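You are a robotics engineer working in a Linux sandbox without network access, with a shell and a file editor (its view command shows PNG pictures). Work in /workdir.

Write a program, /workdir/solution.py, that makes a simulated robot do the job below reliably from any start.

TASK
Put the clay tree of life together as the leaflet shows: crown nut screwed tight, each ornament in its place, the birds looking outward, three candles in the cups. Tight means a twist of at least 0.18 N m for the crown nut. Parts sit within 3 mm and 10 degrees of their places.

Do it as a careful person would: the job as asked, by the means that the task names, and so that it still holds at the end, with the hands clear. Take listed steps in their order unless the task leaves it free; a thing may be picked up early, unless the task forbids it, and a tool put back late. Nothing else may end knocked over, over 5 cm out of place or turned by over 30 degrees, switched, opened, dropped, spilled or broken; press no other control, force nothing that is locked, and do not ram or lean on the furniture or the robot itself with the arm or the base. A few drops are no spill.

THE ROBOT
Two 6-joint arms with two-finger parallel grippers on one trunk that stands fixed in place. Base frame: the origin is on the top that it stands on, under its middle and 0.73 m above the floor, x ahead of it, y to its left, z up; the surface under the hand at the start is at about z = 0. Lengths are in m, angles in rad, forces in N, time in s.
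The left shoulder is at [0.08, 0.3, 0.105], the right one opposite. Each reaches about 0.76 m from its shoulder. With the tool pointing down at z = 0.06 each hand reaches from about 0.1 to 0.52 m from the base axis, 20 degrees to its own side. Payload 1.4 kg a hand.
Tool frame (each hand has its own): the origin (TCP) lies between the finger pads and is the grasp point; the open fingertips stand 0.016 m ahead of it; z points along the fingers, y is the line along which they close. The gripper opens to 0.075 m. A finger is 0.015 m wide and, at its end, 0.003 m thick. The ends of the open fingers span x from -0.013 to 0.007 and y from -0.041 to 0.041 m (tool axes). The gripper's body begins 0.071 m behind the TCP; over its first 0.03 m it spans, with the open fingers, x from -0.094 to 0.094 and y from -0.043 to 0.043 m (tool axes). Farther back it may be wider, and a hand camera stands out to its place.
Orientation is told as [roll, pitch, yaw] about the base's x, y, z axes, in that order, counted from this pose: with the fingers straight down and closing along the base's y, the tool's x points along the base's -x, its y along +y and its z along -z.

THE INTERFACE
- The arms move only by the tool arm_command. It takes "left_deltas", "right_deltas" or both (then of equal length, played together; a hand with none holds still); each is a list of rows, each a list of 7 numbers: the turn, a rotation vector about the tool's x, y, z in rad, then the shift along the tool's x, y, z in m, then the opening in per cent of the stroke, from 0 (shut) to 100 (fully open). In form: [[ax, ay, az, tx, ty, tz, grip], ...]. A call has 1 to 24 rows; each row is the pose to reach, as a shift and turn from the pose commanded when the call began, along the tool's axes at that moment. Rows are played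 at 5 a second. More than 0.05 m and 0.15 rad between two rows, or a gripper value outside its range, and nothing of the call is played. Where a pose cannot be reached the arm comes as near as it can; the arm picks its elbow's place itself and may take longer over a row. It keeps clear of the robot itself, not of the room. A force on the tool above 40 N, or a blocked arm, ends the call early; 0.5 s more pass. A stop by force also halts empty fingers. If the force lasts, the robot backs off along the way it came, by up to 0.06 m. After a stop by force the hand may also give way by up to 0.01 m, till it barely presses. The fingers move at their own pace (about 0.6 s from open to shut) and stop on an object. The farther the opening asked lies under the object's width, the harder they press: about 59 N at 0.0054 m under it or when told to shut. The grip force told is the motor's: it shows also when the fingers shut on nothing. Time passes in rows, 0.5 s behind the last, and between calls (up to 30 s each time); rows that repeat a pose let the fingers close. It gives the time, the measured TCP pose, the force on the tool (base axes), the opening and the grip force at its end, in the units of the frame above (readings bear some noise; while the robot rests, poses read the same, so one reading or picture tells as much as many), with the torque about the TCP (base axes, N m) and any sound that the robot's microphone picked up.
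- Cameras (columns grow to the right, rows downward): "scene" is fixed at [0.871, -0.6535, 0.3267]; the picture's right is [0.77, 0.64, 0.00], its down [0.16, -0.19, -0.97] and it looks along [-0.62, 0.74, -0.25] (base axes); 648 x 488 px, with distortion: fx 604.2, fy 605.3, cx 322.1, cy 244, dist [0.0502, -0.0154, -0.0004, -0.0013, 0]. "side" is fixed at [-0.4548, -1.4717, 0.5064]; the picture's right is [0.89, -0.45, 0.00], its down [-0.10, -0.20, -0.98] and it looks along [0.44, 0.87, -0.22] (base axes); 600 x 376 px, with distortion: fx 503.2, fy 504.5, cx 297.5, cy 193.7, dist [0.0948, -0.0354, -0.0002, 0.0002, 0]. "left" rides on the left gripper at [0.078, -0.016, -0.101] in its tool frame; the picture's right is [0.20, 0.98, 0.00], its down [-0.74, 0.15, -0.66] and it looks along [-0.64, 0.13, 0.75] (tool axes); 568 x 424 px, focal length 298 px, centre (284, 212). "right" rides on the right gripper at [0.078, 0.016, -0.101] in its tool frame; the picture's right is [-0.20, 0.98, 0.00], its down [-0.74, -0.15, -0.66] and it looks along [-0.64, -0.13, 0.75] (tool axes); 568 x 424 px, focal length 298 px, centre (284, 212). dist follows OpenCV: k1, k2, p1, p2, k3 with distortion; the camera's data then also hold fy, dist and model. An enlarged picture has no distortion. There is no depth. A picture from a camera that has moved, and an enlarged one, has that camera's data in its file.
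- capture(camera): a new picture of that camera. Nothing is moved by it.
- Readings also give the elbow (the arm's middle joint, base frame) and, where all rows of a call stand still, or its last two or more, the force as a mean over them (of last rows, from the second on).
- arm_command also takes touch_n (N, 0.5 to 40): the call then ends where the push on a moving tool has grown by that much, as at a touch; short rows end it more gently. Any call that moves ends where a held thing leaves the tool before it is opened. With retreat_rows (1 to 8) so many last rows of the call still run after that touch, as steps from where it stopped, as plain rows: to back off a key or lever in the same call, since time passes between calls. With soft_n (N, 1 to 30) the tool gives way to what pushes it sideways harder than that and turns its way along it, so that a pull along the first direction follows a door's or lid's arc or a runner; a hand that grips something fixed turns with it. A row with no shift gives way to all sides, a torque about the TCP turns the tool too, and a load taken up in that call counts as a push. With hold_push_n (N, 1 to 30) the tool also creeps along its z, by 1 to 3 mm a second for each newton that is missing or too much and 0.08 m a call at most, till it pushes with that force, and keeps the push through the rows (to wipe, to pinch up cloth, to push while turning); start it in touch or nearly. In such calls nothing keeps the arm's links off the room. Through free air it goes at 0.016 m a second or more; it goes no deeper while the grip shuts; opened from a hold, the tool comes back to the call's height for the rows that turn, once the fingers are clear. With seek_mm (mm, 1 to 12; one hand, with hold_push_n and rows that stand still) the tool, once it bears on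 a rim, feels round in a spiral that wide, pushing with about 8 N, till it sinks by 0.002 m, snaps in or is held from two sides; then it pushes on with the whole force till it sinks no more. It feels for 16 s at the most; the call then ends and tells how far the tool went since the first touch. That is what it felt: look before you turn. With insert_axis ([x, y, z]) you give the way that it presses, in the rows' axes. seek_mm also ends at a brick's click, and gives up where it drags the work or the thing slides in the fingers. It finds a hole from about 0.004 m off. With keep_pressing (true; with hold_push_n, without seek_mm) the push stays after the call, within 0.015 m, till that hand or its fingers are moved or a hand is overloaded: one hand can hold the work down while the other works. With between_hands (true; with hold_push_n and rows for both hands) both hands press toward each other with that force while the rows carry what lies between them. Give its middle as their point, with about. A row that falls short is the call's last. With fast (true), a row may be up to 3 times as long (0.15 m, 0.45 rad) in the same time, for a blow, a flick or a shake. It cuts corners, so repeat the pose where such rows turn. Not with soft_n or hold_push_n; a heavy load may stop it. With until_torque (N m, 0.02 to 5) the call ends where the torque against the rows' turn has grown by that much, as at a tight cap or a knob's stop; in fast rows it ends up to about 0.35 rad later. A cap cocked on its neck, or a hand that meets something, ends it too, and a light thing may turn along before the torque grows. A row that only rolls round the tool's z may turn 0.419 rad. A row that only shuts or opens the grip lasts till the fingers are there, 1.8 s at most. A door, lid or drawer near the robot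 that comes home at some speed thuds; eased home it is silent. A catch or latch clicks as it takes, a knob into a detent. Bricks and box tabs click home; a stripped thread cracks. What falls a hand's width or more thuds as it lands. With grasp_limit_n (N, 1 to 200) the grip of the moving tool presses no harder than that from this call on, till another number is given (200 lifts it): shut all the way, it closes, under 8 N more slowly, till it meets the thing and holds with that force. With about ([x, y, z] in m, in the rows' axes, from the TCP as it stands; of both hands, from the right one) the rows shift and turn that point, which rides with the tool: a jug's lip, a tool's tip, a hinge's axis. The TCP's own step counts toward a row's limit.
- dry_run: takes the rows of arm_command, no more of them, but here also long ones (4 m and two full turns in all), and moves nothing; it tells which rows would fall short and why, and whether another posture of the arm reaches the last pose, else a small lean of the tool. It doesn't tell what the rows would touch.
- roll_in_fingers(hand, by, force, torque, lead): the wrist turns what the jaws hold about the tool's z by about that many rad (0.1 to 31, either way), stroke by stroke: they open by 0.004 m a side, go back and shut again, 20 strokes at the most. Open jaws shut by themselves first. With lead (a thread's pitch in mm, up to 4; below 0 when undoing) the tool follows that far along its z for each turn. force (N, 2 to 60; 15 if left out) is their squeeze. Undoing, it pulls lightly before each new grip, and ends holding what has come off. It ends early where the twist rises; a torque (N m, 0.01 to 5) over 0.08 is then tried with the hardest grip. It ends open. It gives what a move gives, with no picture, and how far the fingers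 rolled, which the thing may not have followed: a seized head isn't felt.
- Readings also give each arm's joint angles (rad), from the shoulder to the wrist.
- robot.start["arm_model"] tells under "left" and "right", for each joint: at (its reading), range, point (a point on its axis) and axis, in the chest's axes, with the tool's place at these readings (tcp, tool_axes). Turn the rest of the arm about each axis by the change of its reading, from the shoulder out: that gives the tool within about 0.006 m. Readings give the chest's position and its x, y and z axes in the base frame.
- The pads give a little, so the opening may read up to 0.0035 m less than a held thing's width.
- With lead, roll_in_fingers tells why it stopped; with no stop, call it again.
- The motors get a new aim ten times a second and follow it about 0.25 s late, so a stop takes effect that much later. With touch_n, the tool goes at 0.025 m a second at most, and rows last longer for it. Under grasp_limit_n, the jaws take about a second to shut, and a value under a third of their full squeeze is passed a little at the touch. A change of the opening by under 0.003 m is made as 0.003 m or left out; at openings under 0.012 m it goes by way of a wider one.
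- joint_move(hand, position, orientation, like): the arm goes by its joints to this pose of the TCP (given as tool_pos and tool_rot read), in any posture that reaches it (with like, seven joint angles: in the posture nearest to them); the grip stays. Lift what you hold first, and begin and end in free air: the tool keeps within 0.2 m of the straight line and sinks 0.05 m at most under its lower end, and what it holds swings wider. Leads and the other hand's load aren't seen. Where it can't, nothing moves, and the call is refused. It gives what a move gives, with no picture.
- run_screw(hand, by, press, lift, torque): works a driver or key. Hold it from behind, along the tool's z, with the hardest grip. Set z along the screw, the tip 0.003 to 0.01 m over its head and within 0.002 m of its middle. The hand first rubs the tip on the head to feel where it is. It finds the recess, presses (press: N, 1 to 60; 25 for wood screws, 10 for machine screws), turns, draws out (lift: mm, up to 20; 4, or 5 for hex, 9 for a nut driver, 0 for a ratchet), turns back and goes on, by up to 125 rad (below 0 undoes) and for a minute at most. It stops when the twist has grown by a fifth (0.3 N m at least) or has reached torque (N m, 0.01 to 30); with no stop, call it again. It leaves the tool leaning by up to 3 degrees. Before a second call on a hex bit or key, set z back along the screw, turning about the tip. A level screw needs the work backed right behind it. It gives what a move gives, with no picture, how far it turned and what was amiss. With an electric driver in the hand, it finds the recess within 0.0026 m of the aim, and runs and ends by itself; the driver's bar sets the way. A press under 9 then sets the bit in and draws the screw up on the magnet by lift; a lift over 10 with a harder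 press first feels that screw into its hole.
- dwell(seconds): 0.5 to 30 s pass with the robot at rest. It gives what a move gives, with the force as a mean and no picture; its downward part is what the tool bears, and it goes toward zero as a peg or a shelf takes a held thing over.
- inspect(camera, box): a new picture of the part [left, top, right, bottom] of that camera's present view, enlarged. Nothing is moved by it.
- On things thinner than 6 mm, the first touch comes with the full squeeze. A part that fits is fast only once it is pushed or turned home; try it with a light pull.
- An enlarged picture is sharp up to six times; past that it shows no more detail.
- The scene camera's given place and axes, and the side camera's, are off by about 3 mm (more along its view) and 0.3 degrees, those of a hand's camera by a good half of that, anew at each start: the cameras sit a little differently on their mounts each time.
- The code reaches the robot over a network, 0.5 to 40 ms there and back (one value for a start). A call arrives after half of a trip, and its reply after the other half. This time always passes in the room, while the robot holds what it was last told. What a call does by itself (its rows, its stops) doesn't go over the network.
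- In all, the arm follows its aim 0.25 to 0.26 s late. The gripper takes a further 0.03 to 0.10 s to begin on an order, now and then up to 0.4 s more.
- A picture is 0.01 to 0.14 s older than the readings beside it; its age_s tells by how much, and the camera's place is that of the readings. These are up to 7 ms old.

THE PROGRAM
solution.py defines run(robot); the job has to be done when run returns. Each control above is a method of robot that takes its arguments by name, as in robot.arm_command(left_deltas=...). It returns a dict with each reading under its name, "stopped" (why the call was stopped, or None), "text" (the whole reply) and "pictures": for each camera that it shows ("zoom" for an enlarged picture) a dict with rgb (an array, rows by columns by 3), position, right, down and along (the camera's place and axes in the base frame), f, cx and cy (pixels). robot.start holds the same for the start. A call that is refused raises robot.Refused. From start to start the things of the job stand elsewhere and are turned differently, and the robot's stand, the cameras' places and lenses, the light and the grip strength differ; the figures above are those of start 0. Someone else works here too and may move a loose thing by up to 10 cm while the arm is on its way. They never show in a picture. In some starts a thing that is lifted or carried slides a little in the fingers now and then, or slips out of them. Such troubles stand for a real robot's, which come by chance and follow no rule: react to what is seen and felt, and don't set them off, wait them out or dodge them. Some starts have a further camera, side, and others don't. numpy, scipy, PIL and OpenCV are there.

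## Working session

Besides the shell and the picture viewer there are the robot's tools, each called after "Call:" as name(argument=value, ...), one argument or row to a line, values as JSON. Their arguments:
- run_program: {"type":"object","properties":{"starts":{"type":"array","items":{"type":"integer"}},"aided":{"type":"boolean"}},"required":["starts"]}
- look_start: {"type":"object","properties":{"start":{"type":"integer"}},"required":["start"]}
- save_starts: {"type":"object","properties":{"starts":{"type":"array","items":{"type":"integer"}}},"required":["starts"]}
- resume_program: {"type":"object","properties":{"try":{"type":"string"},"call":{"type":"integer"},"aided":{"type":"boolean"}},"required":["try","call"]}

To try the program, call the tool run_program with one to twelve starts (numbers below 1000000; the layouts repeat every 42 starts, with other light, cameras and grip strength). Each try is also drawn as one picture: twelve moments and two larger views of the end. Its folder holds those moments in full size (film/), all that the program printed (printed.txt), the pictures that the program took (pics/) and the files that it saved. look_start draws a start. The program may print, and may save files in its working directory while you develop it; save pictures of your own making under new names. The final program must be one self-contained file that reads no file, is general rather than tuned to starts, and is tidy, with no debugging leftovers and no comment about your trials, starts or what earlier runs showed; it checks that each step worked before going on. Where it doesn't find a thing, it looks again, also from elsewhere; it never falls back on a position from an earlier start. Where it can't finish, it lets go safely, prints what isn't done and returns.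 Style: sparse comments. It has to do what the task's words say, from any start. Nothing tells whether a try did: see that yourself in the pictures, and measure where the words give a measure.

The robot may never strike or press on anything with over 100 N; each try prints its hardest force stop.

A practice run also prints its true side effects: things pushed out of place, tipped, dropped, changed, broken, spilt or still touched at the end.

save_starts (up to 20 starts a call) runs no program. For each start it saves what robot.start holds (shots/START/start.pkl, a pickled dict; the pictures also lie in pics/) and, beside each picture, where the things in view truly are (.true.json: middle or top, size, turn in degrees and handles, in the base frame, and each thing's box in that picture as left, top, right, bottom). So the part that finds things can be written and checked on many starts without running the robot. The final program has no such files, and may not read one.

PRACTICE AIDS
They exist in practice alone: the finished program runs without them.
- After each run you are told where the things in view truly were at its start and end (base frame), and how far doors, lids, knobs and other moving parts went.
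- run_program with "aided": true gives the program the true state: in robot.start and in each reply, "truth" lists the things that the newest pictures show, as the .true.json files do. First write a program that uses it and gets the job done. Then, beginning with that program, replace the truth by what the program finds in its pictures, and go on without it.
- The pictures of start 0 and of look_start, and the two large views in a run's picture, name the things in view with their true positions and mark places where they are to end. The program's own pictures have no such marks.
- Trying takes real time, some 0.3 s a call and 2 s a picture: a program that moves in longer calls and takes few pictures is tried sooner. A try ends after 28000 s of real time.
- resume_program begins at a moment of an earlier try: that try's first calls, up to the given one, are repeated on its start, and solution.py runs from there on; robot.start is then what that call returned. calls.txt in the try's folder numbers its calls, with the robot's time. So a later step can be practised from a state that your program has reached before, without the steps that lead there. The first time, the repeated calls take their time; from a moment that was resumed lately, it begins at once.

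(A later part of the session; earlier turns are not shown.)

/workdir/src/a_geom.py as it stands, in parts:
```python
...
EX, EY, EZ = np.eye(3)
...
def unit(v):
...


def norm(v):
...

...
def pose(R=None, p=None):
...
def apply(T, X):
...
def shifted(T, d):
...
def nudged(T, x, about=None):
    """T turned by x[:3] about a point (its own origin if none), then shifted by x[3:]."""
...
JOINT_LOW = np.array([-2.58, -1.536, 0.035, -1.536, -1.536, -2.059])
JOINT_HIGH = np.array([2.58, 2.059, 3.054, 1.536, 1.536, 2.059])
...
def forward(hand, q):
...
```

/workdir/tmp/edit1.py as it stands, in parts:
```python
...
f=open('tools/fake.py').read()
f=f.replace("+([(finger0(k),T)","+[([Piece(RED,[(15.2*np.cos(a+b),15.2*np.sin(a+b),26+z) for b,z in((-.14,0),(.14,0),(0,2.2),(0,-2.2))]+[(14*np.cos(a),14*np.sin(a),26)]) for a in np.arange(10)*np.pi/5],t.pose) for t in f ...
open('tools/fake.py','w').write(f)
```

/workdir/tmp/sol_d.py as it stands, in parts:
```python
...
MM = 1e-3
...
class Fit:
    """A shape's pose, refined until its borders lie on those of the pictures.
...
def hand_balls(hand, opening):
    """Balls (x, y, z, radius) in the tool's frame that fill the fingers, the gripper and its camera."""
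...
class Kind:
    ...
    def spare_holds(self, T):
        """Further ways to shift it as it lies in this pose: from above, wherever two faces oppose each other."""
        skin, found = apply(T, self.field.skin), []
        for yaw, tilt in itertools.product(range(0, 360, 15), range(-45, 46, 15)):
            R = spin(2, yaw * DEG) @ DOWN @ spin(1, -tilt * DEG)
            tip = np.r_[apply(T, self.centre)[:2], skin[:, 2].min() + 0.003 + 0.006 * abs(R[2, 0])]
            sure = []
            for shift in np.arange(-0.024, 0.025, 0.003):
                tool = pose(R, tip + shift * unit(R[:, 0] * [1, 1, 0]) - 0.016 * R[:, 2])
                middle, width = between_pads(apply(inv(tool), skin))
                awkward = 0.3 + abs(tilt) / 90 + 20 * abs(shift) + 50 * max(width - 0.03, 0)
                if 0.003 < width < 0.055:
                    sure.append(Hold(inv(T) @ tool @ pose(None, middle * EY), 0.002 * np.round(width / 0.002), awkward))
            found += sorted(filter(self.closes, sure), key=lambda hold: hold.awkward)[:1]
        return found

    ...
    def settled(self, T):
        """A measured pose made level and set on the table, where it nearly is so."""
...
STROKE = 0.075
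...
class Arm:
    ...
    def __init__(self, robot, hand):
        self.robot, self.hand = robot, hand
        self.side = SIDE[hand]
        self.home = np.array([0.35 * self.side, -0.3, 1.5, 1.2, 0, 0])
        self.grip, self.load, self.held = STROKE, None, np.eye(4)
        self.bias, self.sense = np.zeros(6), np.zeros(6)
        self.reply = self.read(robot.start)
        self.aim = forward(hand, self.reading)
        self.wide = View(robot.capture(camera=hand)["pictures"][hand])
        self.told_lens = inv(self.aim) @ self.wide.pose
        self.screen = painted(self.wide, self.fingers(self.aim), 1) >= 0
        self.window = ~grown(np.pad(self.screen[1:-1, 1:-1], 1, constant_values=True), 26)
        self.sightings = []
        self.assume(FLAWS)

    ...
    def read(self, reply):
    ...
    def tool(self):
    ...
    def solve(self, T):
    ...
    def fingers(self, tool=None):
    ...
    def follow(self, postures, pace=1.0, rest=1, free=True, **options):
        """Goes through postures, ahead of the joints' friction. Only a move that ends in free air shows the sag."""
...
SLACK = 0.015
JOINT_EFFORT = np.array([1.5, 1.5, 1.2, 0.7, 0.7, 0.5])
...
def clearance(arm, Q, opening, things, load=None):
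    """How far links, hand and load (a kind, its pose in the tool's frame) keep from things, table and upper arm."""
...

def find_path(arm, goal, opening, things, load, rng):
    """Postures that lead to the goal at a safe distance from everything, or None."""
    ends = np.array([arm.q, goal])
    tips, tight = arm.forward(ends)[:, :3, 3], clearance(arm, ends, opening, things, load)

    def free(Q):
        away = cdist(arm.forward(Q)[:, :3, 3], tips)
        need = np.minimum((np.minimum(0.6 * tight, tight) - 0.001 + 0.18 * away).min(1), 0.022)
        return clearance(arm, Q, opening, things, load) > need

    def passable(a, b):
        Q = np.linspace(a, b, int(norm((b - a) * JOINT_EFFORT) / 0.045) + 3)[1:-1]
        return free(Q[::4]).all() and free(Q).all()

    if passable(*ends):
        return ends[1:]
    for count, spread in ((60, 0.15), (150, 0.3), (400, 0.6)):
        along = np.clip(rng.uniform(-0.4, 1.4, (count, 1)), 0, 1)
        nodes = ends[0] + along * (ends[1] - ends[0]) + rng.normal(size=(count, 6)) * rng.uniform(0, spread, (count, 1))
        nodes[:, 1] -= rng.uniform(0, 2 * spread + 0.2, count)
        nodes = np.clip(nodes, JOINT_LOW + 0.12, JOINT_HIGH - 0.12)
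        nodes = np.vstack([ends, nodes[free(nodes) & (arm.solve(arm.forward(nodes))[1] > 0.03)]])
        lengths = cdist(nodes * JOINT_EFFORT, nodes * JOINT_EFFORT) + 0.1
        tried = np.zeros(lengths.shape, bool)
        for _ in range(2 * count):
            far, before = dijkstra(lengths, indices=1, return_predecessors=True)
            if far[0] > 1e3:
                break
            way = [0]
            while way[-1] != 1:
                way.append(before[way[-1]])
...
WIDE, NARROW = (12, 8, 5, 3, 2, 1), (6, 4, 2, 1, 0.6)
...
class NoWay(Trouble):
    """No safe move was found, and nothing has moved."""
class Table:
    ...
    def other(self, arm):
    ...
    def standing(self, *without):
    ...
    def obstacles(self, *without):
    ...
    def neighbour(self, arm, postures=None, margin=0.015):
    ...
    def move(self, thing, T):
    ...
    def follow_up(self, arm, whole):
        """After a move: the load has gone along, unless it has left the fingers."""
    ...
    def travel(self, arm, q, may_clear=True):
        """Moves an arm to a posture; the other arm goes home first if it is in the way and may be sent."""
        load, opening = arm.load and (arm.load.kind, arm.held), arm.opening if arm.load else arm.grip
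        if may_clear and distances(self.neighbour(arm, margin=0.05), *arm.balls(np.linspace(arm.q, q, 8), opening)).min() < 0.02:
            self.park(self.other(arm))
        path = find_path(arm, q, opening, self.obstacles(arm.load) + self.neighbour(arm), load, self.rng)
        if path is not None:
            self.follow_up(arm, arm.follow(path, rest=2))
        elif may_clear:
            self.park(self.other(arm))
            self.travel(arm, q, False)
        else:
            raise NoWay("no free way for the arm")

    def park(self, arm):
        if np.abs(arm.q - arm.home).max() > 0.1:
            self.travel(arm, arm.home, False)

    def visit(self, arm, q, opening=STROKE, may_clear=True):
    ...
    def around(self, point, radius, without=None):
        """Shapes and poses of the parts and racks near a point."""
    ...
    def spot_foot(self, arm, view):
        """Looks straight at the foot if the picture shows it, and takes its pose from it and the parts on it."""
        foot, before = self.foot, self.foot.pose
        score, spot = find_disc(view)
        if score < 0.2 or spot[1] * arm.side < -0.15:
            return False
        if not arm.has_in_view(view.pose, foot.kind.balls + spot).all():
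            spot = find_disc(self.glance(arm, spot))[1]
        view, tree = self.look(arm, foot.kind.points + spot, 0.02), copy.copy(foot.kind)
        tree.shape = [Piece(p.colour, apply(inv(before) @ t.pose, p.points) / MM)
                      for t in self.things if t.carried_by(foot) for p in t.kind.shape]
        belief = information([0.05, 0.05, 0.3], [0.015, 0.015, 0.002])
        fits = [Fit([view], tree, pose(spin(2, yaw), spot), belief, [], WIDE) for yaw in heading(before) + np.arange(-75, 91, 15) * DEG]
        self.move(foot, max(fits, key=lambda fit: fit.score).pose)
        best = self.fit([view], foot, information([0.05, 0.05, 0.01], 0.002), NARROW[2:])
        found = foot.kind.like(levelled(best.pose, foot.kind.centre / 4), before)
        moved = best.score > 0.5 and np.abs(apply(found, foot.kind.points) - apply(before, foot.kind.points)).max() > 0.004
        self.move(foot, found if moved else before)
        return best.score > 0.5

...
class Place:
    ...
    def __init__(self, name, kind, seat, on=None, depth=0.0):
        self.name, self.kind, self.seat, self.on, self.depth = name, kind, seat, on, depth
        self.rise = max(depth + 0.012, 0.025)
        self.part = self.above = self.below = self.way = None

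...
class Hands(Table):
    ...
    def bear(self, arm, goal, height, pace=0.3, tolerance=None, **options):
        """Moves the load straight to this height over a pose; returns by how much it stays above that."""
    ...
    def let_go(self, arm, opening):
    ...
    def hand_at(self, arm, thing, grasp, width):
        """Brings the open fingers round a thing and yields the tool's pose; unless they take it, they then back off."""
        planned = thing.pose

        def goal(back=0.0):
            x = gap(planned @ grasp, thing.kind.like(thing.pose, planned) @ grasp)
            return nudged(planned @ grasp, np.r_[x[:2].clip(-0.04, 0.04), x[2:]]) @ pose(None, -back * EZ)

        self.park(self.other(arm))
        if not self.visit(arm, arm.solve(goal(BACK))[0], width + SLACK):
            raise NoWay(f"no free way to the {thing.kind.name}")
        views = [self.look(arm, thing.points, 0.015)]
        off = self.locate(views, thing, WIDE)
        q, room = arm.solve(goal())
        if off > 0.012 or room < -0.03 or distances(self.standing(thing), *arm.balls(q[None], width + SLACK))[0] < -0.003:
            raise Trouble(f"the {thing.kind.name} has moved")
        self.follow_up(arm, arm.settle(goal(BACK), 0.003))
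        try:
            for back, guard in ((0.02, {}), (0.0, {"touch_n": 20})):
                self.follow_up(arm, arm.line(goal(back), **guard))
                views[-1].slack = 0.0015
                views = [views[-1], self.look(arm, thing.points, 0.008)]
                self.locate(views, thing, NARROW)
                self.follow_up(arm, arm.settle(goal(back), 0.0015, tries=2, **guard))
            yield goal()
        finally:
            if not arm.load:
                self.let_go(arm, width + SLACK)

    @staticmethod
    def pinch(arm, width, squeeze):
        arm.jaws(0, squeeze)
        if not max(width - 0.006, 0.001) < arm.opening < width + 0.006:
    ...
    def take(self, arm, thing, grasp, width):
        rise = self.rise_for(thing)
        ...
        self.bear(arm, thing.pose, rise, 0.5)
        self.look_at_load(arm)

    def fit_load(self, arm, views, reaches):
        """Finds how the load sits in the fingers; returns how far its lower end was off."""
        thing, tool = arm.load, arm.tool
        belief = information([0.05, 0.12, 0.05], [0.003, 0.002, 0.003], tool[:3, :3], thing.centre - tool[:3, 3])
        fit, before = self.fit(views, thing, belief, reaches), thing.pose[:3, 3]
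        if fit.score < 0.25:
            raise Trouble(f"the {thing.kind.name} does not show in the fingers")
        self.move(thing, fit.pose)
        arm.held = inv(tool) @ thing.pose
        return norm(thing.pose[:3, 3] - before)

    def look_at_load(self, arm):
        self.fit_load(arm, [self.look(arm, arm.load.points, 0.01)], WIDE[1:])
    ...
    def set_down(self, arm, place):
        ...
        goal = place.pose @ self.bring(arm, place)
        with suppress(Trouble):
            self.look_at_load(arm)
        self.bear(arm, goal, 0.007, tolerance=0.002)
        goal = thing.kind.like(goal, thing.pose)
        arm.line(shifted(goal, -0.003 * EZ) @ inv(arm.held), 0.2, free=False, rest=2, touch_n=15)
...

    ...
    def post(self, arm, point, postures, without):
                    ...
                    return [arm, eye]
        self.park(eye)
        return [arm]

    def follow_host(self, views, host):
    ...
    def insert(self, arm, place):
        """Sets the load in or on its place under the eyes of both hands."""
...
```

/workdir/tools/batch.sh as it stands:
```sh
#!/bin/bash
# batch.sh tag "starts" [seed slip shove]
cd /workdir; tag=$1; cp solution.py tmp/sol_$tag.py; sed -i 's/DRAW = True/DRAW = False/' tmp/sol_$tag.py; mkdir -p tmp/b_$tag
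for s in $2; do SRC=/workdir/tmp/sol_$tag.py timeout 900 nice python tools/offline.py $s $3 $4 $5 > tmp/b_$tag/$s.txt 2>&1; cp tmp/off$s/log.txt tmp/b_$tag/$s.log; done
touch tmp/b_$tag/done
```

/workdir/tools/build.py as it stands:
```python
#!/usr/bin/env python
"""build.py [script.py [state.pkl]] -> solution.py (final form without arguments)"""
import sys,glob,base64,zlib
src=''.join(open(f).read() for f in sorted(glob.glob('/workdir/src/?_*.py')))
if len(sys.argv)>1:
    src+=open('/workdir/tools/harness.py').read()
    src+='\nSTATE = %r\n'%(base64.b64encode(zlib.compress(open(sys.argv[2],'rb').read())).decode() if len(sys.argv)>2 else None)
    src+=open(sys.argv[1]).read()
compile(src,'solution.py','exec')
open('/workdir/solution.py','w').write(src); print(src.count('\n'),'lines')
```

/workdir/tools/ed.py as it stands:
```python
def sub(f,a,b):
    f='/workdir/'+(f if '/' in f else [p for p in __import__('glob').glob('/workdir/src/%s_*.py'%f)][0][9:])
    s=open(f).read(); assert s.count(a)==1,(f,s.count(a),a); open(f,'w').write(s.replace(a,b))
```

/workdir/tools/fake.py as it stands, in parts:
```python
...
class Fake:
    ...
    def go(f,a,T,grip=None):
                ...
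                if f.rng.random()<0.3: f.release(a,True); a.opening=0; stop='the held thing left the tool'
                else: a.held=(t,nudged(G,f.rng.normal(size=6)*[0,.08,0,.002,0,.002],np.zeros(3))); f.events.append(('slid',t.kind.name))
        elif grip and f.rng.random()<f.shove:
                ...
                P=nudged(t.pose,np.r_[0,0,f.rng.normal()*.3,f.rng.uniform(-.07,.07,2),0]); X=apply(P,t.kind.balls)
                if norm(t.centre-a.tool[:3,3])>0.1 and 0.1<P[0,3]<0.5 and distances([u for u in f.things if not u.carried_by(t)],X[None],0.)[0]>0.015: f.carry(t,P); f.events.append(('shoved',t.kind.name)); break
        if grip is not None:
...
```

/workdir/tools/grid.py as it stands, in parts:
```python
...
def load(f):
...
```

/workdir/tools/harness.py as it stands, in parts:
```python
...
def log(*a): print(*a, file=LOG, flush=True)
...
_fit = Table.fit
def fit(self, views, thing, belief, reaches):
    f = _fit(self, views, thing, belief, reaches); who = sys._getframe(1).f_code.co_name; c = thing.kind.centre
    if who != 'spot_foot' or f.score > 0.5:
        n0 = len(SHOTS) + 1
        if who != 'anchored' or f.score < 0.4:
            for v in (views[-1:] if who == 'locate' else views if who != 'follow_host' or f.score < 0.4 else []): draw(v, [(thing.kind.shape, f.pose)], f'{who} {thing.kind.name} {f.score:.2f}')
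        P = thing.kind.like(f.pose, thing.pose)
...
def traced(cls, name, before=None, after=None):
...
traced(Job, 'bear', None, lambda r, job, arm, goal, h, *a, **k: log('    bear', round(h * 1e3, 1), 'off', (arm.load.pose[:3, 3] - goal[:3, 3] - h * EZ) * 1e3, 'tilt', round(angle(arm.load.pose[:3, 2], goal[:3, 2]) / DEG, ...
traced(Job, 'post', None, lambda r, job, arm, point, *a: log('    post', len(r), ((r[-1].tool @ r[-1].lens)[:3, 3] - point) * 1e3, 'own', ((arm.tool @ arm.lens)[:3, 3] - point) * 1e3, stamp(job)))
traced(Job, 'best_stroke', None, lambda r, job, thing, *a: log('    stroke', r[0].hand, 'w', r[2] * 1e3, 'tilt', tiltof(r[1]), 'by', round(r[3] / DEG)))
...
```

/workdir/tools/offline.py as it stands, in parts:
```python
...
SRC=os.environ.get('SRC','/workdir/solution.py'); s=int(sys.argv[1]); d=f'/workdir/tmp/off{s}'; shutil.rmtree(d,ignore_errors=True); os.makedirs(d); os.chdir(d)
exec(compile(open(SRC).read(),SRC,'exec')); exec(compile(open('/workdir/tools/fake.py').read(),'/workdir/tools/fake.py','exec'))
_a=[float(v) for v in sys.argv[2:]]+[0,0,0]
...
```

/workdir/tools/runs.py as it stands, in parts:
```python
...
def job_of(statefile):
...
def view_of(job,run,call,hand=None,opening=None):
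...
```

```bash
cd /workdir; pkill -f batch.sh; pkill -f offline.py; python - <<'EOF'
import sys; sys.path.insert(0,'tools')
from ed import sub
sub('f','''def find_path(arm, goal, opening, things, load, rng):
    """Postures that lead to the goal at a safe distance from everything, or None."""
    ends = np.array([arm.q, goal])
    tips, tight = arm.forward(ends)[:, :3, 3], clearance(arm, ends, opening, things, load)

    def free(Q):
        away = cdist(arm.forward(Q)[:, :3, 3], tips)
        need = np.minimum((np.minimum(0.6 * tight, tight) - 0.001 + 0.18 * away).min(1), 0.022)
        return clearance(arm, Q, opening, things, load) > need

    def passable(a, b):
        Q = np.linspace(a, b, int(norm((b - a) * JOINT_EFFORT) / 0.045) + 3)[1:-1]
        return free(Q[::4]).all() and free(Q).all()

    if passable(*ends):
        return ends[1:]
    for count, spread in ((60, 0.15), (150, 0.3), (400, 0.6)):
        along = np.clip(rng.uniform(-0.4, 1.4, (count, 1)), 0, 1)
        nodes = ends[0] + along * (ends[1] - ends[0]) + rng.normal(size=(count, 6)) * rng.uniform(0, spread, (count, 1))
        nodes[:, 1] -= rng.uniform(0, 2 * spread + 0.2, count)
        nodes = np.clip(nodes, JOINT_LOW + 0.12, JOINT_HIGH - 0.12)
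        nodes = np.vstack([ends, nodes[free(nodes) & (arm.solve(arm.forward(nodes))[1] > 0.03)]])
''','''def find_path(arm, goal, opening, things, doubts, load, rng):
    """Postures that lead to the goal at a safe distance from things and from doubtful room, or None.
    Only near an end that lies closer to either may the way do so too."""
    ends = np.array([arm.q, goal])
    tools, slope = arm.forward(ends), 0.5
    tight = [clearance(arm, ends, opening, group, load) for group in (things, doubts)]

    def free(Q):
        away, ok = cdist(arm.forward(Q)[:, :3, 3], tools[:, :3, 3]), np.ones(len(Q), bool)
        for group, least, gain in zip((things, doubts), tight, (0.18, slope)):
            need = np.minimum(0.6 * least, least) - 0.001 + np.where(least < 0, gain, 0.18) * away
            ok &= clearance(arm, Q, opening, group, load) > np.minimum(need.min(1), 0.022)
        return ok

    def passable(a, b):
        Q = np.linspace(a, b, int(norm((b - a) * JOINT_EFFORT) / 0.045) + 3)[1:-1]
        return free(Q[::4]).all() and free(Q).all()

    if passable(*ends):
        return ends[1:]
    above = arm.solve(np.array([shifted(T, h * EZ) for T in tools for h in (0.04, 0.09, 0.15)]))[0]
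    for count, spread, slope in ((60, 0.15, 0.5), (150, 0.3, 0.4), (400, 0.6, 0.18)):
        along = np.clip(rng.uniform(-0.4, 1.4, (count, 1)), 0, 1)
        nodes = ends[0] + along * (ends[1] - ends[0]) + rng.normal(size=(count, 6)) * rng.uniform(0, spread, (count, 1))
        nodes[:, 1] -= rng.uniform(0, 2 * spread + 0.2, count)
        nodes = np.clip(np.vstack([nodes, above, arm.trail]), JOINT_LOW + 0.12, JOINT_HIGH - 0.12)
        nodes = np.vstack([ends, nodes[free(nodes) & (arm.solve(arm.forward(nodes))[1] > 0.03)]])
''')
sub('e','''        self.grip, self.load, self.held = STROKE, None, np.eye(4)
''','''        self.grip, self.load, self.held, self.trail = STROKE, None, np.eye(4), self.home
''')
sub('g','''        path = find_path(arm, q, opening, self.obstacles(arm.load) + self.neighbour(arm), load, self.rng)
        if path is not None:
            self.follow_up(arm, arm.follow(path, rest=2))
        elif may_clear:
            self.park(self.other(arm))
            self.travel(arm, q, False)
        else:
            raise NoWay("no free way for the arm")

    def park(self, arm):
        if np.abs(arm.q - arm.home).max() > 0.1:
            self.travel(arm, arm.home, False)
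''','''        path = find_path(arm, q, opening, self.standing(arm.load) + self.neighbour(arm), self.shades + [self.unseen], load, self.rng)
        if path is not None:
            arm.trail = np.vstack([arm.q, path])
            self.follow_up(arm, arm.follow(path, rest=2))
        elif may_clear:
            self.park(self.other(arm), False)
            self.travel(arm, q, False)
        else:
            raise NoWay("no free way for the arm")

    def park(self, arm, may_clear=True):
        if np.abs(arm.q - arm.home).max() > 0.1:
            try:
                self.travel(arm, arm.home, False)
            except NoWay:
                if not may_clear:
                    raise
                self.park(self.other(arm), False)
                self.travel(arm, arm.home, False)
''')
sub('h','''        self.park(eye)
        return [arm]
''','''        self.park(eye, False)
        return [arm]
''')
sub('g','''    def fit(self, views, thing, belief, reaches):
        if thing.kind.round:
            belief, axis = belief.copy(), thing.pose[:3, 2]
            belief[:3, :3] = inv(inv(belief[:3, :3]) + 0.05 * np.outer(axis, axis))
        return Fit(views, thing.kind, thing.pose, belief, self.around(thing.centre, thing.kind.radius + 0.08, thing), reaches)
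''','''    def fit(self, views, thing, belief, reaches, start=None):
        start = thing.pose if start is None else start
        if thing.kind.round:
            belief = belief.copy()
            belief[:3, :3] = inv(inv(belief[:3, :3]) + 0.05 * np.outer(start[:3, 2], start[:3, 2]))
        return Fit(views, thing.kind, start, belief, self.around(thing.centre, thing.kind.radius + 0.08, thing), reaches)
''')
sub('g','''        if score < 0.2 or spot[1] * arm.side < -0.15:''','''        if score < 0.2 or spot[1] * arm.side < -0.15 and not self.other(arm).load:''')
sub('h','''        fit, before = self.fit(views, thing, belief, reaches), thing.pose[:3, 3]
        if fit.score < 0.25:
''','''        fit, before = self.fit(views, thing, belief, reaches), thing.pose[:3, 3]
        if fit.score < 0.5:
            down = tool[:3, :3] @ unit(tool[2, :3] * [-1, 0, -1])
            slides = [np.r_[tilt * tool[:3, 1], slide * down] for tilt in (0, -0.25, 0.25) for slide in np.arange(-1, 5) * 0.006]
            slid = max((self.fit(views, thing, belief, WIDE[1:], nudged(thing.pose, x, tool[:3, 3])) for x in slides), key=lambda f: f.score)
            fit = slid if slid.score > fit.score + 0.12 else fit
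        if fit.score < 0.25:
''')
sub('h','''        self.rise = max(depth + 0.012, 0.025)''','''        self.rise = max(depth + 0.02, 0.025)''')
sub('h','''        with suppress(Trouble):
            self.look_at_load(arm)
        self.bear(arm, goal, 0.007, tolerance=0.002)
''','''        try:
            self.look_at_load(arm)
        except Trouble:
            print(f"the {thing.kind.name} is set down by feel")
        else:
            self.bear(arm, goal, 0.007, tolerance=0.002)
''')
sub('h','''            return nudged(planned @ grasp, np.r_[x[:2].clip(-0.04, 0.04), x[2:]]) @ pose(None, -back * EZ)
''','''            T = nudged(planned @ grasp, np.r_[x[:2].clip(-0.04, 0.04), x[2:]])
            low = (apply(T, fingers[:, :3])[:, 2] - fingers[:, 3]).min()
            return shifted(T, max(0.002 - low, 0) * EZ) @ pose(None, -back * EZ)
''')
sub('h','''        planned = thing.pose

''','''        planned, fingers = thing.pose, hand_balls(arm.hand, width + SLACK)

''')
sub('h','''            if not arm.load:
                self.let_go(arm, width + SLACK)

''','''            if not arm.load:
                self.let_go(arm, width + SLACK)
                if thing.host is None:
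                    self.move(thing, thing.kind.settled(thing.pose))

''')
sub('d','''awkward = 0.3 + abs(tilt)''','''awkward = 1.0 + abs(tilt)''')
EOF
sed -i 's/def fit(self, views, thing, belief, reaches):/def fit(self, views, thing, belief, reaches, start=None):/; s/f = _fit(self, views, thing, belief, reaches); who/f = _fit(self, views, thing, belief, reaches, start); who/; s/    if who != .spot_foot. or f.score > 0.5:/    if who != "spot_foot" and start is None or f.score > 0.5:/' tools/harness.py; grep -n "def fit" -A4 tools/harness.py; cat src/a_geom.py | sed -n 1,100p
```

```text
66:def fit(self, views, thing, belief, reaches, start=None):
67-    f = _fit(self, views, thing, belief, reaches, start); who = sys._getframe(1).f_code.co_name; c = thing.kind.centre
68-    if who != "spot_foot" and start is None or f.score > 0.5:
69-        n0 = len(SHOTS) + 1
70-        if who != 'anchored' or f.score < 0.4:
import copy
import itertools
from collections import Counter, namedtuple
from contextlib import contextmanager, suppress

import cv2
import numpy as np
from numpy.linalg import inv
from scipy.linalg import block_diag
from scipy.ndimage import distance_transform_edt
from scipy.optimize import least_squares
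from scipy.sparse.csgraph import dijkstra
from scipy.spatial import ConvexHull
from scipy.spatial.distance import cdist
from scipy.spatial.transform import Rotation

MM = 1e-3
DEG = np.pi / 180
EX, EY, EZ = np.eye(3)
CORNERS = np.array(list(itertools.product((-1, 1), repeat=3)))
DOWN = np.diag([-1.0, 1.0, -1.0])
HANDS = ("left", "right")


# ---------------------------------------------------------------- geometry

def unit(v):
    v = np.asarray(v, float)
    return v / np.maximum(np.linalg.norm(v, axis=-1, keepdims=True), 1e-12)


def norm(v):
    return float(np.linalg.norm(v))


def wrap(a):
    return (a + np.pi) % (2 * np.pi) - np.pi


def turn(v):
    return cv2.Rodrigues(np.asarray(v, float))[0]


def turn_of(R):
    return Rotation.from_matrix(R).as_rotvec()


def spin(axis, a):
    """Rotation matrices about a coordinate axis; a may be an array."""
    a = np.asarray(a, float)
    R = np.zeros(a.shape + (3, 3))
    i, j = (axis + 1) % 3, (axis + 2) % 3
    R[..., axis, axis] = 1
    R[..., i, i] = R[..., j, j] = np.cos(a)
    R[..., j, i] = np.sin(a)
    R[..., i, j] = -np.sin(a)
    return R


def pose(R=None, p=None):
    R = np.eye(3) if R is None else np.asarray(R)
    T = np.zeros(R.shape[:-2] + (4, 4))
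    T[..., :3, :3] = R
    T[..., 3, 3] = 1
    if p is not None:
        T[..., :3, 3] = p
    return T


def apply(T, X):
    return np.asarray(X) @ np.swapaxes(T[..., :3, :3], -1, -2) + (T[..., None, :3, 3] if T.ndim > 2 else T[:3, 3])


def shifted(T, d):
    T = T.copy()
    T[..., :3, 3] += d
    return T


def nudged(T, x, about=None):
    """T turned by x[:3] about a point (its own origin if none), then shifted by x[3:]."""
    c = T[:3, 3] if about is None else about
    R = turn(x[:3])
    return pose(R, c - R @ c + x[3:]) @ T


def gap(A, B):
    """The nudge that takes A to B."""
    return np.r_[turn_of(B[:3, :3] @ A[:3, :3].T), B[:3, 3] - A[:3, 3]]


def swing(a, b):
    """The least rotation that takes direction a to direction b."""
    axis = np.cross(a, b)
    if norm(axis) < 1e-9:
        axis = np.cross(a, EX if abs(a[0]) < 0.9 else EY)
    return turn(unit(axis) * np.arccos(np.clip(unit(a) @ unit(b), -1, 1)))


def angle(a, b):
```

```bash
cd /workdir; python - <<'EOF'
import sys; sys.path.insert(0,'tools')
from ed import sub
sub('h','''        """Finds how the load sits in the fingers; returns how far its lower end was off."""
''','''        """Finds how the load sits in the fingers, also if it has slid; returns how far its lower end was off."""
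''')
sub('h','''        if fit.score < 0.5:
            down = tool[:3, :3] @ unit(tool[2, :3] * [-1, 0, -1])
            slides = [np.r_[tilt * tool[:3, 1], slide * down] for tilt in (0, -0.25, 0.25) for slide in np.arange(-1, 5) * 0.006]
            slid = max((self.fit(views, thing, belief, WIDE[1:], nudged(thing.pose, x, tool[:3, 3])) for x in slides), key=lambda f: f.score)
            fit = slid if slid.score > fit.score + 0.12 else fit
''','''        down = tool[:3, :3] @ unit(tool[2, :3] * [-1, 0, -1])
        for enough, tilts, slides in ((0.75, [0], (-7, 7, 14, 21)), (0.4, (-0.25, 0.25), (-7, 0, 7, 14, 21))):
            if fit.score < enough:
                starts = [nudged(thing.pose, np.r_[a * tool[:3, 1], s * MM * down], tool[:3, 3]) for a in tilts for s in slides]
                slid = max((self.fit(views, thing, belief, WIDE[1:], start) for start in starts), key=lambda f: f.score)
                fit = slid if slid.score > fit.score + 0.12 else fit
''')
s=open('tools/fake.py').read()
s=s.replace("a.held=(t,nudged(G,f.rng.normal(size=6)*[0,.08,0,.002,0,.002],np.zeros(3))); f.events.append(('slid',t.kind.name))","d=f.rng.uniform(.003,.018); a.held=(t,nudged(G,np.r_[0,f.rng.normal()*.04,0,d*unit(a.tool[2,:3]*[-1,0,-1])],np.zeros(3))); f.events.append(('slid',t.kind.name,round(d*1e3),f.calls))")
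s=s.replace("if norm(t.centre-a.tool[:3,3])>0.1 and","if (t.kind.name!='foot' or not any(e[:2]==('shoved','foot') for e in f.events)) and norm(t.centre-a.tool[:3,3])>0.1 and")
open('tools/fake.py','w').write(s)
s=open('tools/harness.py').read()
s=s.replace('''    if who != "spot_foot" and start is None or f.score > 0.5:''','''    if start is None and (who != "spot_foot" or f.score > 0.5):''')
s=s.replace("traced(Job, 'post',","traced(Job, 'fit_load', None, lambda r, job, arm, *a: log('    !! SLID' if r > 0.007 else '    load off', round(r * 1e3, 1)) if r > 0.004 else None)\ntraced(Job, 'post',")
open('tools/harness.py','w').write(s)
EOF
python tools/build.py tmp/empty.py; cat > tmp/t3.py <<'EOF'
exec(open('tools/dev.py').read()); exec(open('tools/runs.py').read())
import time
job=job_of('runs/028_start76/state_0483_recover_long_bough.pkl')
a=job.arms[0]
v=view_of(job,'runs/028_start76',483,0,0.0066); a.load.pose=a.tool@a.held
t0=time.time(); print(job.fit_load(a,[v],WIDE[1:]),time.time()-t0)
EOF
python tmp/t3.py; (python tools/offline.py 8 1 0.004 0.004 | cut -c1-1500 &  python tools/offline.py 34 1 0.004 0.004 | cut -c1-1500; wait)
```

```text
2536 lines
0.017959080059275344 0.38658928871154785
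back left cactus: the cactus left the fingers
teal bird: the teal bird is not where it was
The tree of life is put together.
[call 836 t 1030 real 132] pics 365
EVENTS [('grip', 'foot', np.float64(-0.1)), ('table', 'foot', np.float64(-0.0034)), ('shoved', 'foot'), ('grip', 'pomegranate', np.float64(0.5)), ('seated', 'pomegranate', [-0.0, 0.0, -0.9]), ('grip', 'pomegranate', np.float64(-0.3)), ('seated', 'pomegranate', [-0.1, 0.2, -0.9]), ('grip', 'cactus', np.float64(0.3)), ('seated', 'cactus', [-0.5, -0.6, 10.3]), ('grip', 'cactus', np.float64(-0.4)), ('seated', 'cactus', [0.3, 0.4, -1.1]), ('grip', 'long bough', np.float64(0.1)), ('seated', 'long bough', [0.0, 0.3, -1.1]), ('grip', 'pink flower', np.float64(0.1)), ('seated', 'pink flower', [0.0, -0.2, -1.1]), ('grip', 'orange flower', np.float64(-0.3)), ('seated', 'orange flower', [-0.5, -0.1, -1.3]), ('grip', 'bead', np.float64(0.1)), ('slid', 'bead', 11, 186), ('seated', 'bead', [0.4, -0.7, -1.3]), ('grip', 'short bough', np.float64(-0.1)), ('seated', 'short bough', [-0.2, -0.2, -1.0]), ('grip', 'crown nut', np.float64(-0.1)), ('seated', 'crown nut', [-0.2, 0.1, -0.8]), ('shoved', 'teal bird'), ('shoved', 'teal bird'), ('grip', 'teal bird', np.float64(0.1)), ('seated', 'teal bird', [0.4, 0.1, -0.9]), ('grip', 'yellow bird', np.float64(0.1)), ('table', 'yellow bird', np.float64(-0.0032)), ('grip', 'yellow bird', np.float64(0.6)), ('seated', 'yellow bird', [0.0, -0.2, -1.1]), ('grip', 'candle', np.float64(0.1)), ('seated', 'candle', [-0.1, -0.3, -1.5]), ('grip', 'candle', np.float64(0.2)), ('seated', 'candle', [0.5, -0.2, -1.2]), ('grip', 'candle', np.float64(0.2)), ('seated', 'can
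HITS 6 [(292.6, 'right', 'cactus', -0.0026, 54, [250.0, 9.0, 76.0], [248.0, 6.0, 49.0]), (293.3, 'right', 'cactus', -0.0026, 54, [250.0, 9.0, 76.0], [248.0, 6.0, 49.0]), (293.5, 'right', 'cactus', -0.0026, 54, [250.0, 9.0, 76.0], [248.0, 6.0, 49.0]), (293.7, 'right', 'cactus', -0.0026, 54, [250.0, 9.0, 76.0], [248.0, 6.0, 49.0]), (293.9, 'right', 'cactus', -0.0026, 54, [250.0, 9.0, 76.0], [248.0, 6.0, 49.0]), (294.1, 'right', 'cactus', -0.0026, 54, [250.0, 9.0, 76.0], [248.0, 6.0, 49.0])]
start 34 sim 1030 calls 472 pics 368 real 130
RESULT 34 OK [] True
orange flower: the orange flower left the fingers
crown nut: the crown nut is not where it was
crown nut: the candle is not where it was
right candle: the candle is not where it was
The tree of life is put together.
[call 895 t 1128 real 176] pics 398
EVENTS [('shoved', 'cactus'), ('shoved', 'cactus'), ('shoved', 'candle'), ('grip', 'foot', np.float64(0.3)), ('table', 'foot', np.float64(-0.0038)), ('shoved', 'foot'), ('grip', 'pomegranate', np.float64(0.2)), ('seated', 'pomegranate', [-0.3, 0.3, -1.0]), ('grip', 'pomegranate', np.float64(0.0)), ('seated', 'pomegranate', [-0.6, -0.0, -0.8]), ('grip', 'cactus', np.float64(-0.0)), ('seated', 'cactus', [-0.2, 0.2, -0.9]), ('shoved', 'crown nut'), ('grip', 'cactus', np.float64(0.1)), ('seated', 'cactus', [-0.5, 0.1, -1.0]), ('grip', 'long bough', np.float64(-0.2)), ('seated', 'long bough', [-0.4, -0.5, -0.5]), ('grip', 'pink flower', np.float64(-0.2)), ('seated', 'pink flower', [-0.0, 0.3, -1.5]), ('grip', 'orange flower', np.float64(0.0)), ('seated', 'orange flower', [-0.2, 0.2, 9.6]), ('grip', 'bead', np.float64(-0.2)), ('seated', 'bead', [-0.5, -0.3, -0.9]), ('grip', 'short bough', np.float64(1.2)), ('seated', 'short bough', [-0.1, -0.0, -1.2]), ('grip', 'crown nut', np.float64(-0.5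)), ('seated', 'crown nut', [0.0, -0.2, -0.9]), ('shoved', 'candle'), ('shoved', 'candle'), ('grip', 'teal bird', np.float64(1.1)), ('seated', 'teal bird', [0.0, -0.1, -0.8]), ('grip', 'yellow bird', np.float64(-0.0)), ('seated', 'yellow bird', [-0.0, 0.0, -1.4]), ('grip', 'candle', np.float64(-0.3)), ('seated', 'candle', [-0.0, -0.2, -0.7]), ('grip', 'candle', np.float64(0.6)), ('seated', 'candle', [-0.1, -0.1, -1.0]), ('grip', 'candle', np.float64(-0.2)), ('slid', 'candle', 8, 483), ('seated', '
HITS 6 [(460.9, 'left', 'orange flower', -0.0019, 45, [166.0, -85.0, 104.0], [164.0, -86.0, 87.0]), (461.6, 'left', 'orange flower', -0.0019, 45, [166.0, -85.0, 104.0], [164.0, -86.0, 87.0]), (461.8, 'left', 'orange flower', -0.0019, 45, [166.0, -85.0, 104.0], [164.0, -86.0, 87.0]), (462.0, 'left', 'orange flower', -0.0019, 45, [166.0, -85.0, 104.0], [164.0, -86.0, 87.0]), (462.2, 'left', 'orange flower', -0.0019, 45, [166.0, -85.0, 104.0], [164.0, -86.0, 87.0]), (462.4, 'left', 'orange flower', -0.0019, 45, [166.0, -85.0, 104.0], [164.0, -86.0, 87.0])]
start 8 sim 1128 calls 498 pics 401 real 174
RESULT 8 OK [] True
```

```bash
cd /workdir; nohup tools/batch.sh e "2 5 13 25 0 1 3 4 6 7 9 10 11 12 14 15 16 17 18 19 20 21 22 23 24 26 27 28 29 30 31 32 33 35 36 37 38 39 40 41" 1 0.004 0.004 > /dev/null 2>&1 &
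```

```text
(no output)
```

Call:
run_program(
  starts=[76,44,55],
)

```text
start 76: the program ran to its end; ended at 924 s after 641 calls; force stops 0; side effects: none; picture: runs/029_start76/film.png
truly, at the start (base frame, m): tree foot middle [0.174, -0.022, 0.075], turned -45.0 degrees; long bough middle [0.37, 0.306, 0.031], turned 90.0 degrees; trunk bead middle [0.326, -0.095, 0.018], turned -34.0 degrees; short bough middle [0.393, -0.381, 0.021], turned -152.0 degrees; clay cactus middle [0.236, 0.385, 0.026], turned 68.0 degrees; clay pomegranate middle [0.349, 0.087, 0.02], turned -7.0 degrees; clay flower middle [0.313, 0.275, 0.016], turned -39.0 degrees; clay bird middle [0.03, 0.109, 0.007], turned 57.0 degrees; clay bird middle [0.321, 0.211, 0.007], turned -36.0 degrees; clay flower middle [0.506, 0.276, 0.016], turned -93.0 degrees; clay cactus middle [0.359, -0.013, 0.026], turned -135.0 degrees; clay pomegranate middle [0.125, -0.181, 0.02], turned 23.0 degrees; purple candle middle [0.342, -0.149, 0.034], turned 50.0 degrees; purple candle middle [0.269, -0.319, 0.034], turned 176.0 degrees; purple candle middle [0.297, -0.185, 0.034], turned 43.0 degrees; crown nut middle [0.351, -0.215, 0.017], turned 76.0 degrees
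truly, at the end (base frame, m): tree foot middle [0.253, 0.018, 0.075], turned -89.0 degrees; long bough middle [0.252, 0.018, 0.081], turned 90.0 degrees; trunk bead middle [0.239, -0.086, 0.018], turned -48.0 degrees; short bough middle [0.393, -0.381, 0.021], turned -152.0 degrees; clay cactus middle [0.293, 0.054, 0.047], turned -15.0 degrees; clay pomegranate middle [0.212, -0.018, 0.041], turned -123.0 degrees; clay flower middle [0.252, -0.071, 0.085], turned -60.0 degrees; clay bird middle [0.03, 0.109, 0.007], turned 57.0 degrees; clay bird middle [0.321, 0.211, 0.007], turned -36.0 degrees; clay flower middle [0.253, 0.108, 0.085], turned -165.0 degrees; clay cactus middle [0.294, -0.018, 0.047], turned -89.0 degrees; clay pomegranate middle [0.211, 0.054, 0.041], turned 119.0 degrees; purple candle middle [0.342, -0.149, 0.034], turned 50.0 degrees; purple candle middle [0.269, -0.319, 0.034], turned 176.0 degrees; purple candle middle [0.297, -0.185, 0.034], turned 43.0 degrees; crown nut middle [0.351, -0.215, 0.017], turned 76.0 degrees
long bough: the long bough left the fingers
bead: the bead is not where it was
bead: the bead cannot be reached
bead: the bead cannot be reached
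bead: the bead cannot be reached
bead: the bead cannot be reached
bead: the bead cannot be reached
bead: the bead cannot be reached
bead: the bead cannot be reached
bead: the bead cannot be reached
bead: the bead cannot be reached
bead: the bead cannot be reached
bead: the bead cannot be reached
bead: the bead cannot be reached
Not done: bead, short bough, crown nut, teal bird, yellow bird, top candle, left candle, right candle, tightening the crown nut
[call 641 t 924 real 1108] pics 293

start 44: the program ran to its end; ended at 1465 s after 1010 calls; force stops 0; side effects: none; picture: runs/029_start44/film.png
truly, at the start (base frame, m): tree foot middle [0.324, 0.071, 0.075], turned -80.0 degrees; long bough middle [0.431, 0.378, 0.031], turned -85.0 degrees; trunk bead middle [0.189, -0.1, 0.018], turned 126.0 degrees; short bough middle [0.476, 0.081, 0.021], turned -63.0 degrees; clay cactus middle [0.125, 0.397, 0.026], turned -94.0 degrees; clay pomegranate middle [0.378, 0.568, 0.02], turned 40.0 degrees; clay flower middle [0.228, 0.496, 0.016], turned 147.0 degrees; clay bird middle [0.179, 0.307, 0.007], turned -139.0 degrees; clay bird middle [0.231, 0.183, 0.007], turned 5.0 degrees; clay flower middle [0.175, 0.441, 0.016], turned 91.0 degrees; clay cactus middle [0.19, 0.21, 0.012], turned -75.0 degrees; clay pomegranate middle [0.18, -0.01, 0.02], turned -145.0 degrees; purple candle middle [0.112, -0.131, 0.034], turned 147.0 degrees; purple candle middle [0.438, -0.053, 0.034], turned 62.0 degrees; purple candle middle [0.414, -0.222, 0.034], turned 141.0 degrees; crown nut middle [0.14, 0.175, 0.017], turned -132.0 degrees
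truly, at the end (base frame, m): tree foot middle [0.307, 0.022, 0.075], turned -100.0 degrees; long bough middle [0.306, 0.023, 0.081], turned 80.0 degrees; trunk bead middle [0.307, 0.023, 0.094], turned 109.0 degrees; short bough middle [0.306, 0.023, 0.133], turned -101.0 degrees; clay cactus middle [0.353, 0.051, 0.047], turned -85.0 degrees; clay pomegranate middle [0.26, -0.005, 0.041], turned 164.0 degrees; clay flower middle [0.291, -0.065, 0.085], turned 19.0 degrees; clay bird middle [0.315, 0.07, 0.163], turned 80.0 degrees; clay bird middle [0.298, -0.025, 0.163], turned -101.0 degrees; clay flower middle [0.321, 0.112, 0.085], turned -85.0 degrees; clay cactus middle [0.341, -0.02, 0.047], turned 152.0 degrees; clay pomegranate middle [0.273, 0.065, 0.041], turned -102.0 degrees; purple candle middle [0.307, 0.023, 0.19], turned -148.0 degrees; purple candle middle [0.329, 0.156, 0.122], turned 126.0 degrees; purple candle middle [0.283, -0.111, 0.122], turned 167.0 degrees; crown nut middle [0.307, 0.022, 0.155], turned 148.0 degrees
back right cactus: the fingers did not close as they should
back right cactus: the cactus is not where it was
back right cactus: the cactus is not where it was
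The tree of life is put together.
[call 1010 t 1465 real 2196] pics 410

start 55: the program ran to its end; ended at 1636 s after 1145 calls; force stops 1, the hardest at 53 N; side effects: lv nut tipped; lv nut was pushed out of place; picture: runs/029_start55/film.png
truly, at the start (base frame, m): tree foot middle [0.341, -0.344, 0.075], turned -103.0 degrees; long bough middle [0.463, 0.021, 0.031], turned 87.0 degrees; trunk bead middle [0.09, -0.574, 0.018], turned 141.0 degrees; short bough middle [0.491, -0.468, 0.021], turned -103.0 degrees; clay cactus middle [0.111, 0.106, 0.026], turned 8.0 degrees; clay pomegranate middle [0.166, -0.077, 0.02], turned -77.0 degrees; clay flower middle [0.143, -0.143, 0.016], turned 40.0 degrees; clay bird middle [0.382, 0.012, 0.007], turned 25.0 degrees; clay bird middle [0.389, -0.071, 0.007], turned 87.0 degrees; clay flower middle [0.192, 0.038, 0.016], turned 88.0 degrees; clay cactus middle [0.084, -0.095, 0.026], turned 179.0 degrees; clay pomegranate middle [0.123, -0.023, 0.02], turned 166.0 degrees; purple candle middle [0.419, -0.493, 0.034], turned -108.0 degrees; purple candle middle [0.431, -0.208, 0.034], turned 46.0 degrees; purple candle middle [0.208, -0.623, 0.034], turned 170.0 degrees; crown nut middle [0.489, -0.233, 0.017], turned -128.0 degrees
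truly, at the end (base frame, m): tree foot middle [0.293, 0.224, 0.075], turned -175.0 degrees; long bough middle [0.293, 0.224, 0.081], turned 6.0 degrees; trunk bead middle [0.293, 0.223, 0.094], turned -146.0 degrees; short bough middle [0.293, 0.224, 0.133], turned 5.0 degrees; clay cactus middle [0.333, 0.187, 0.047], turned -25.0 degrees; clay pomegranate middle [0.325, 0.268, 0.041], turned 95.0 degrees; clay flower middle [0.204, 0.214, 0.085], turned -24.0 degrees; clay bird middle [0.341, 0.228, 0.163], turned 4.0 degrees; clay bird middle [0.245, 0.22, 0.163], turned -175.0 degrees; clay flower middle [0.382, 0.235, 0.085], turned -10.0 degrees; clay cactus middle [0.261, 0.18, 0.047], turned 96.0 degrees; clay pomegranate middle [0.254, 0.261, 0.041], turned -41.0 degrees; purple candle middle [0.427, 0.239, 0.122], turned -18.0 degrees; purple candle middle [0.294, 0.224, 0.19], turned 101.0 degrees; purple candle middle [0.159, 0.209, 0.122], turned -56.0 degrees; crown nut middle [0.293, 0.224, 0.155], turned 123.0 degrees
bead: the arm was stopped
yellow bird: the yellow bird is not seen on its seat
The tree of life is put together.
[call 1145 t 1636 real 2712] pics 440
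```

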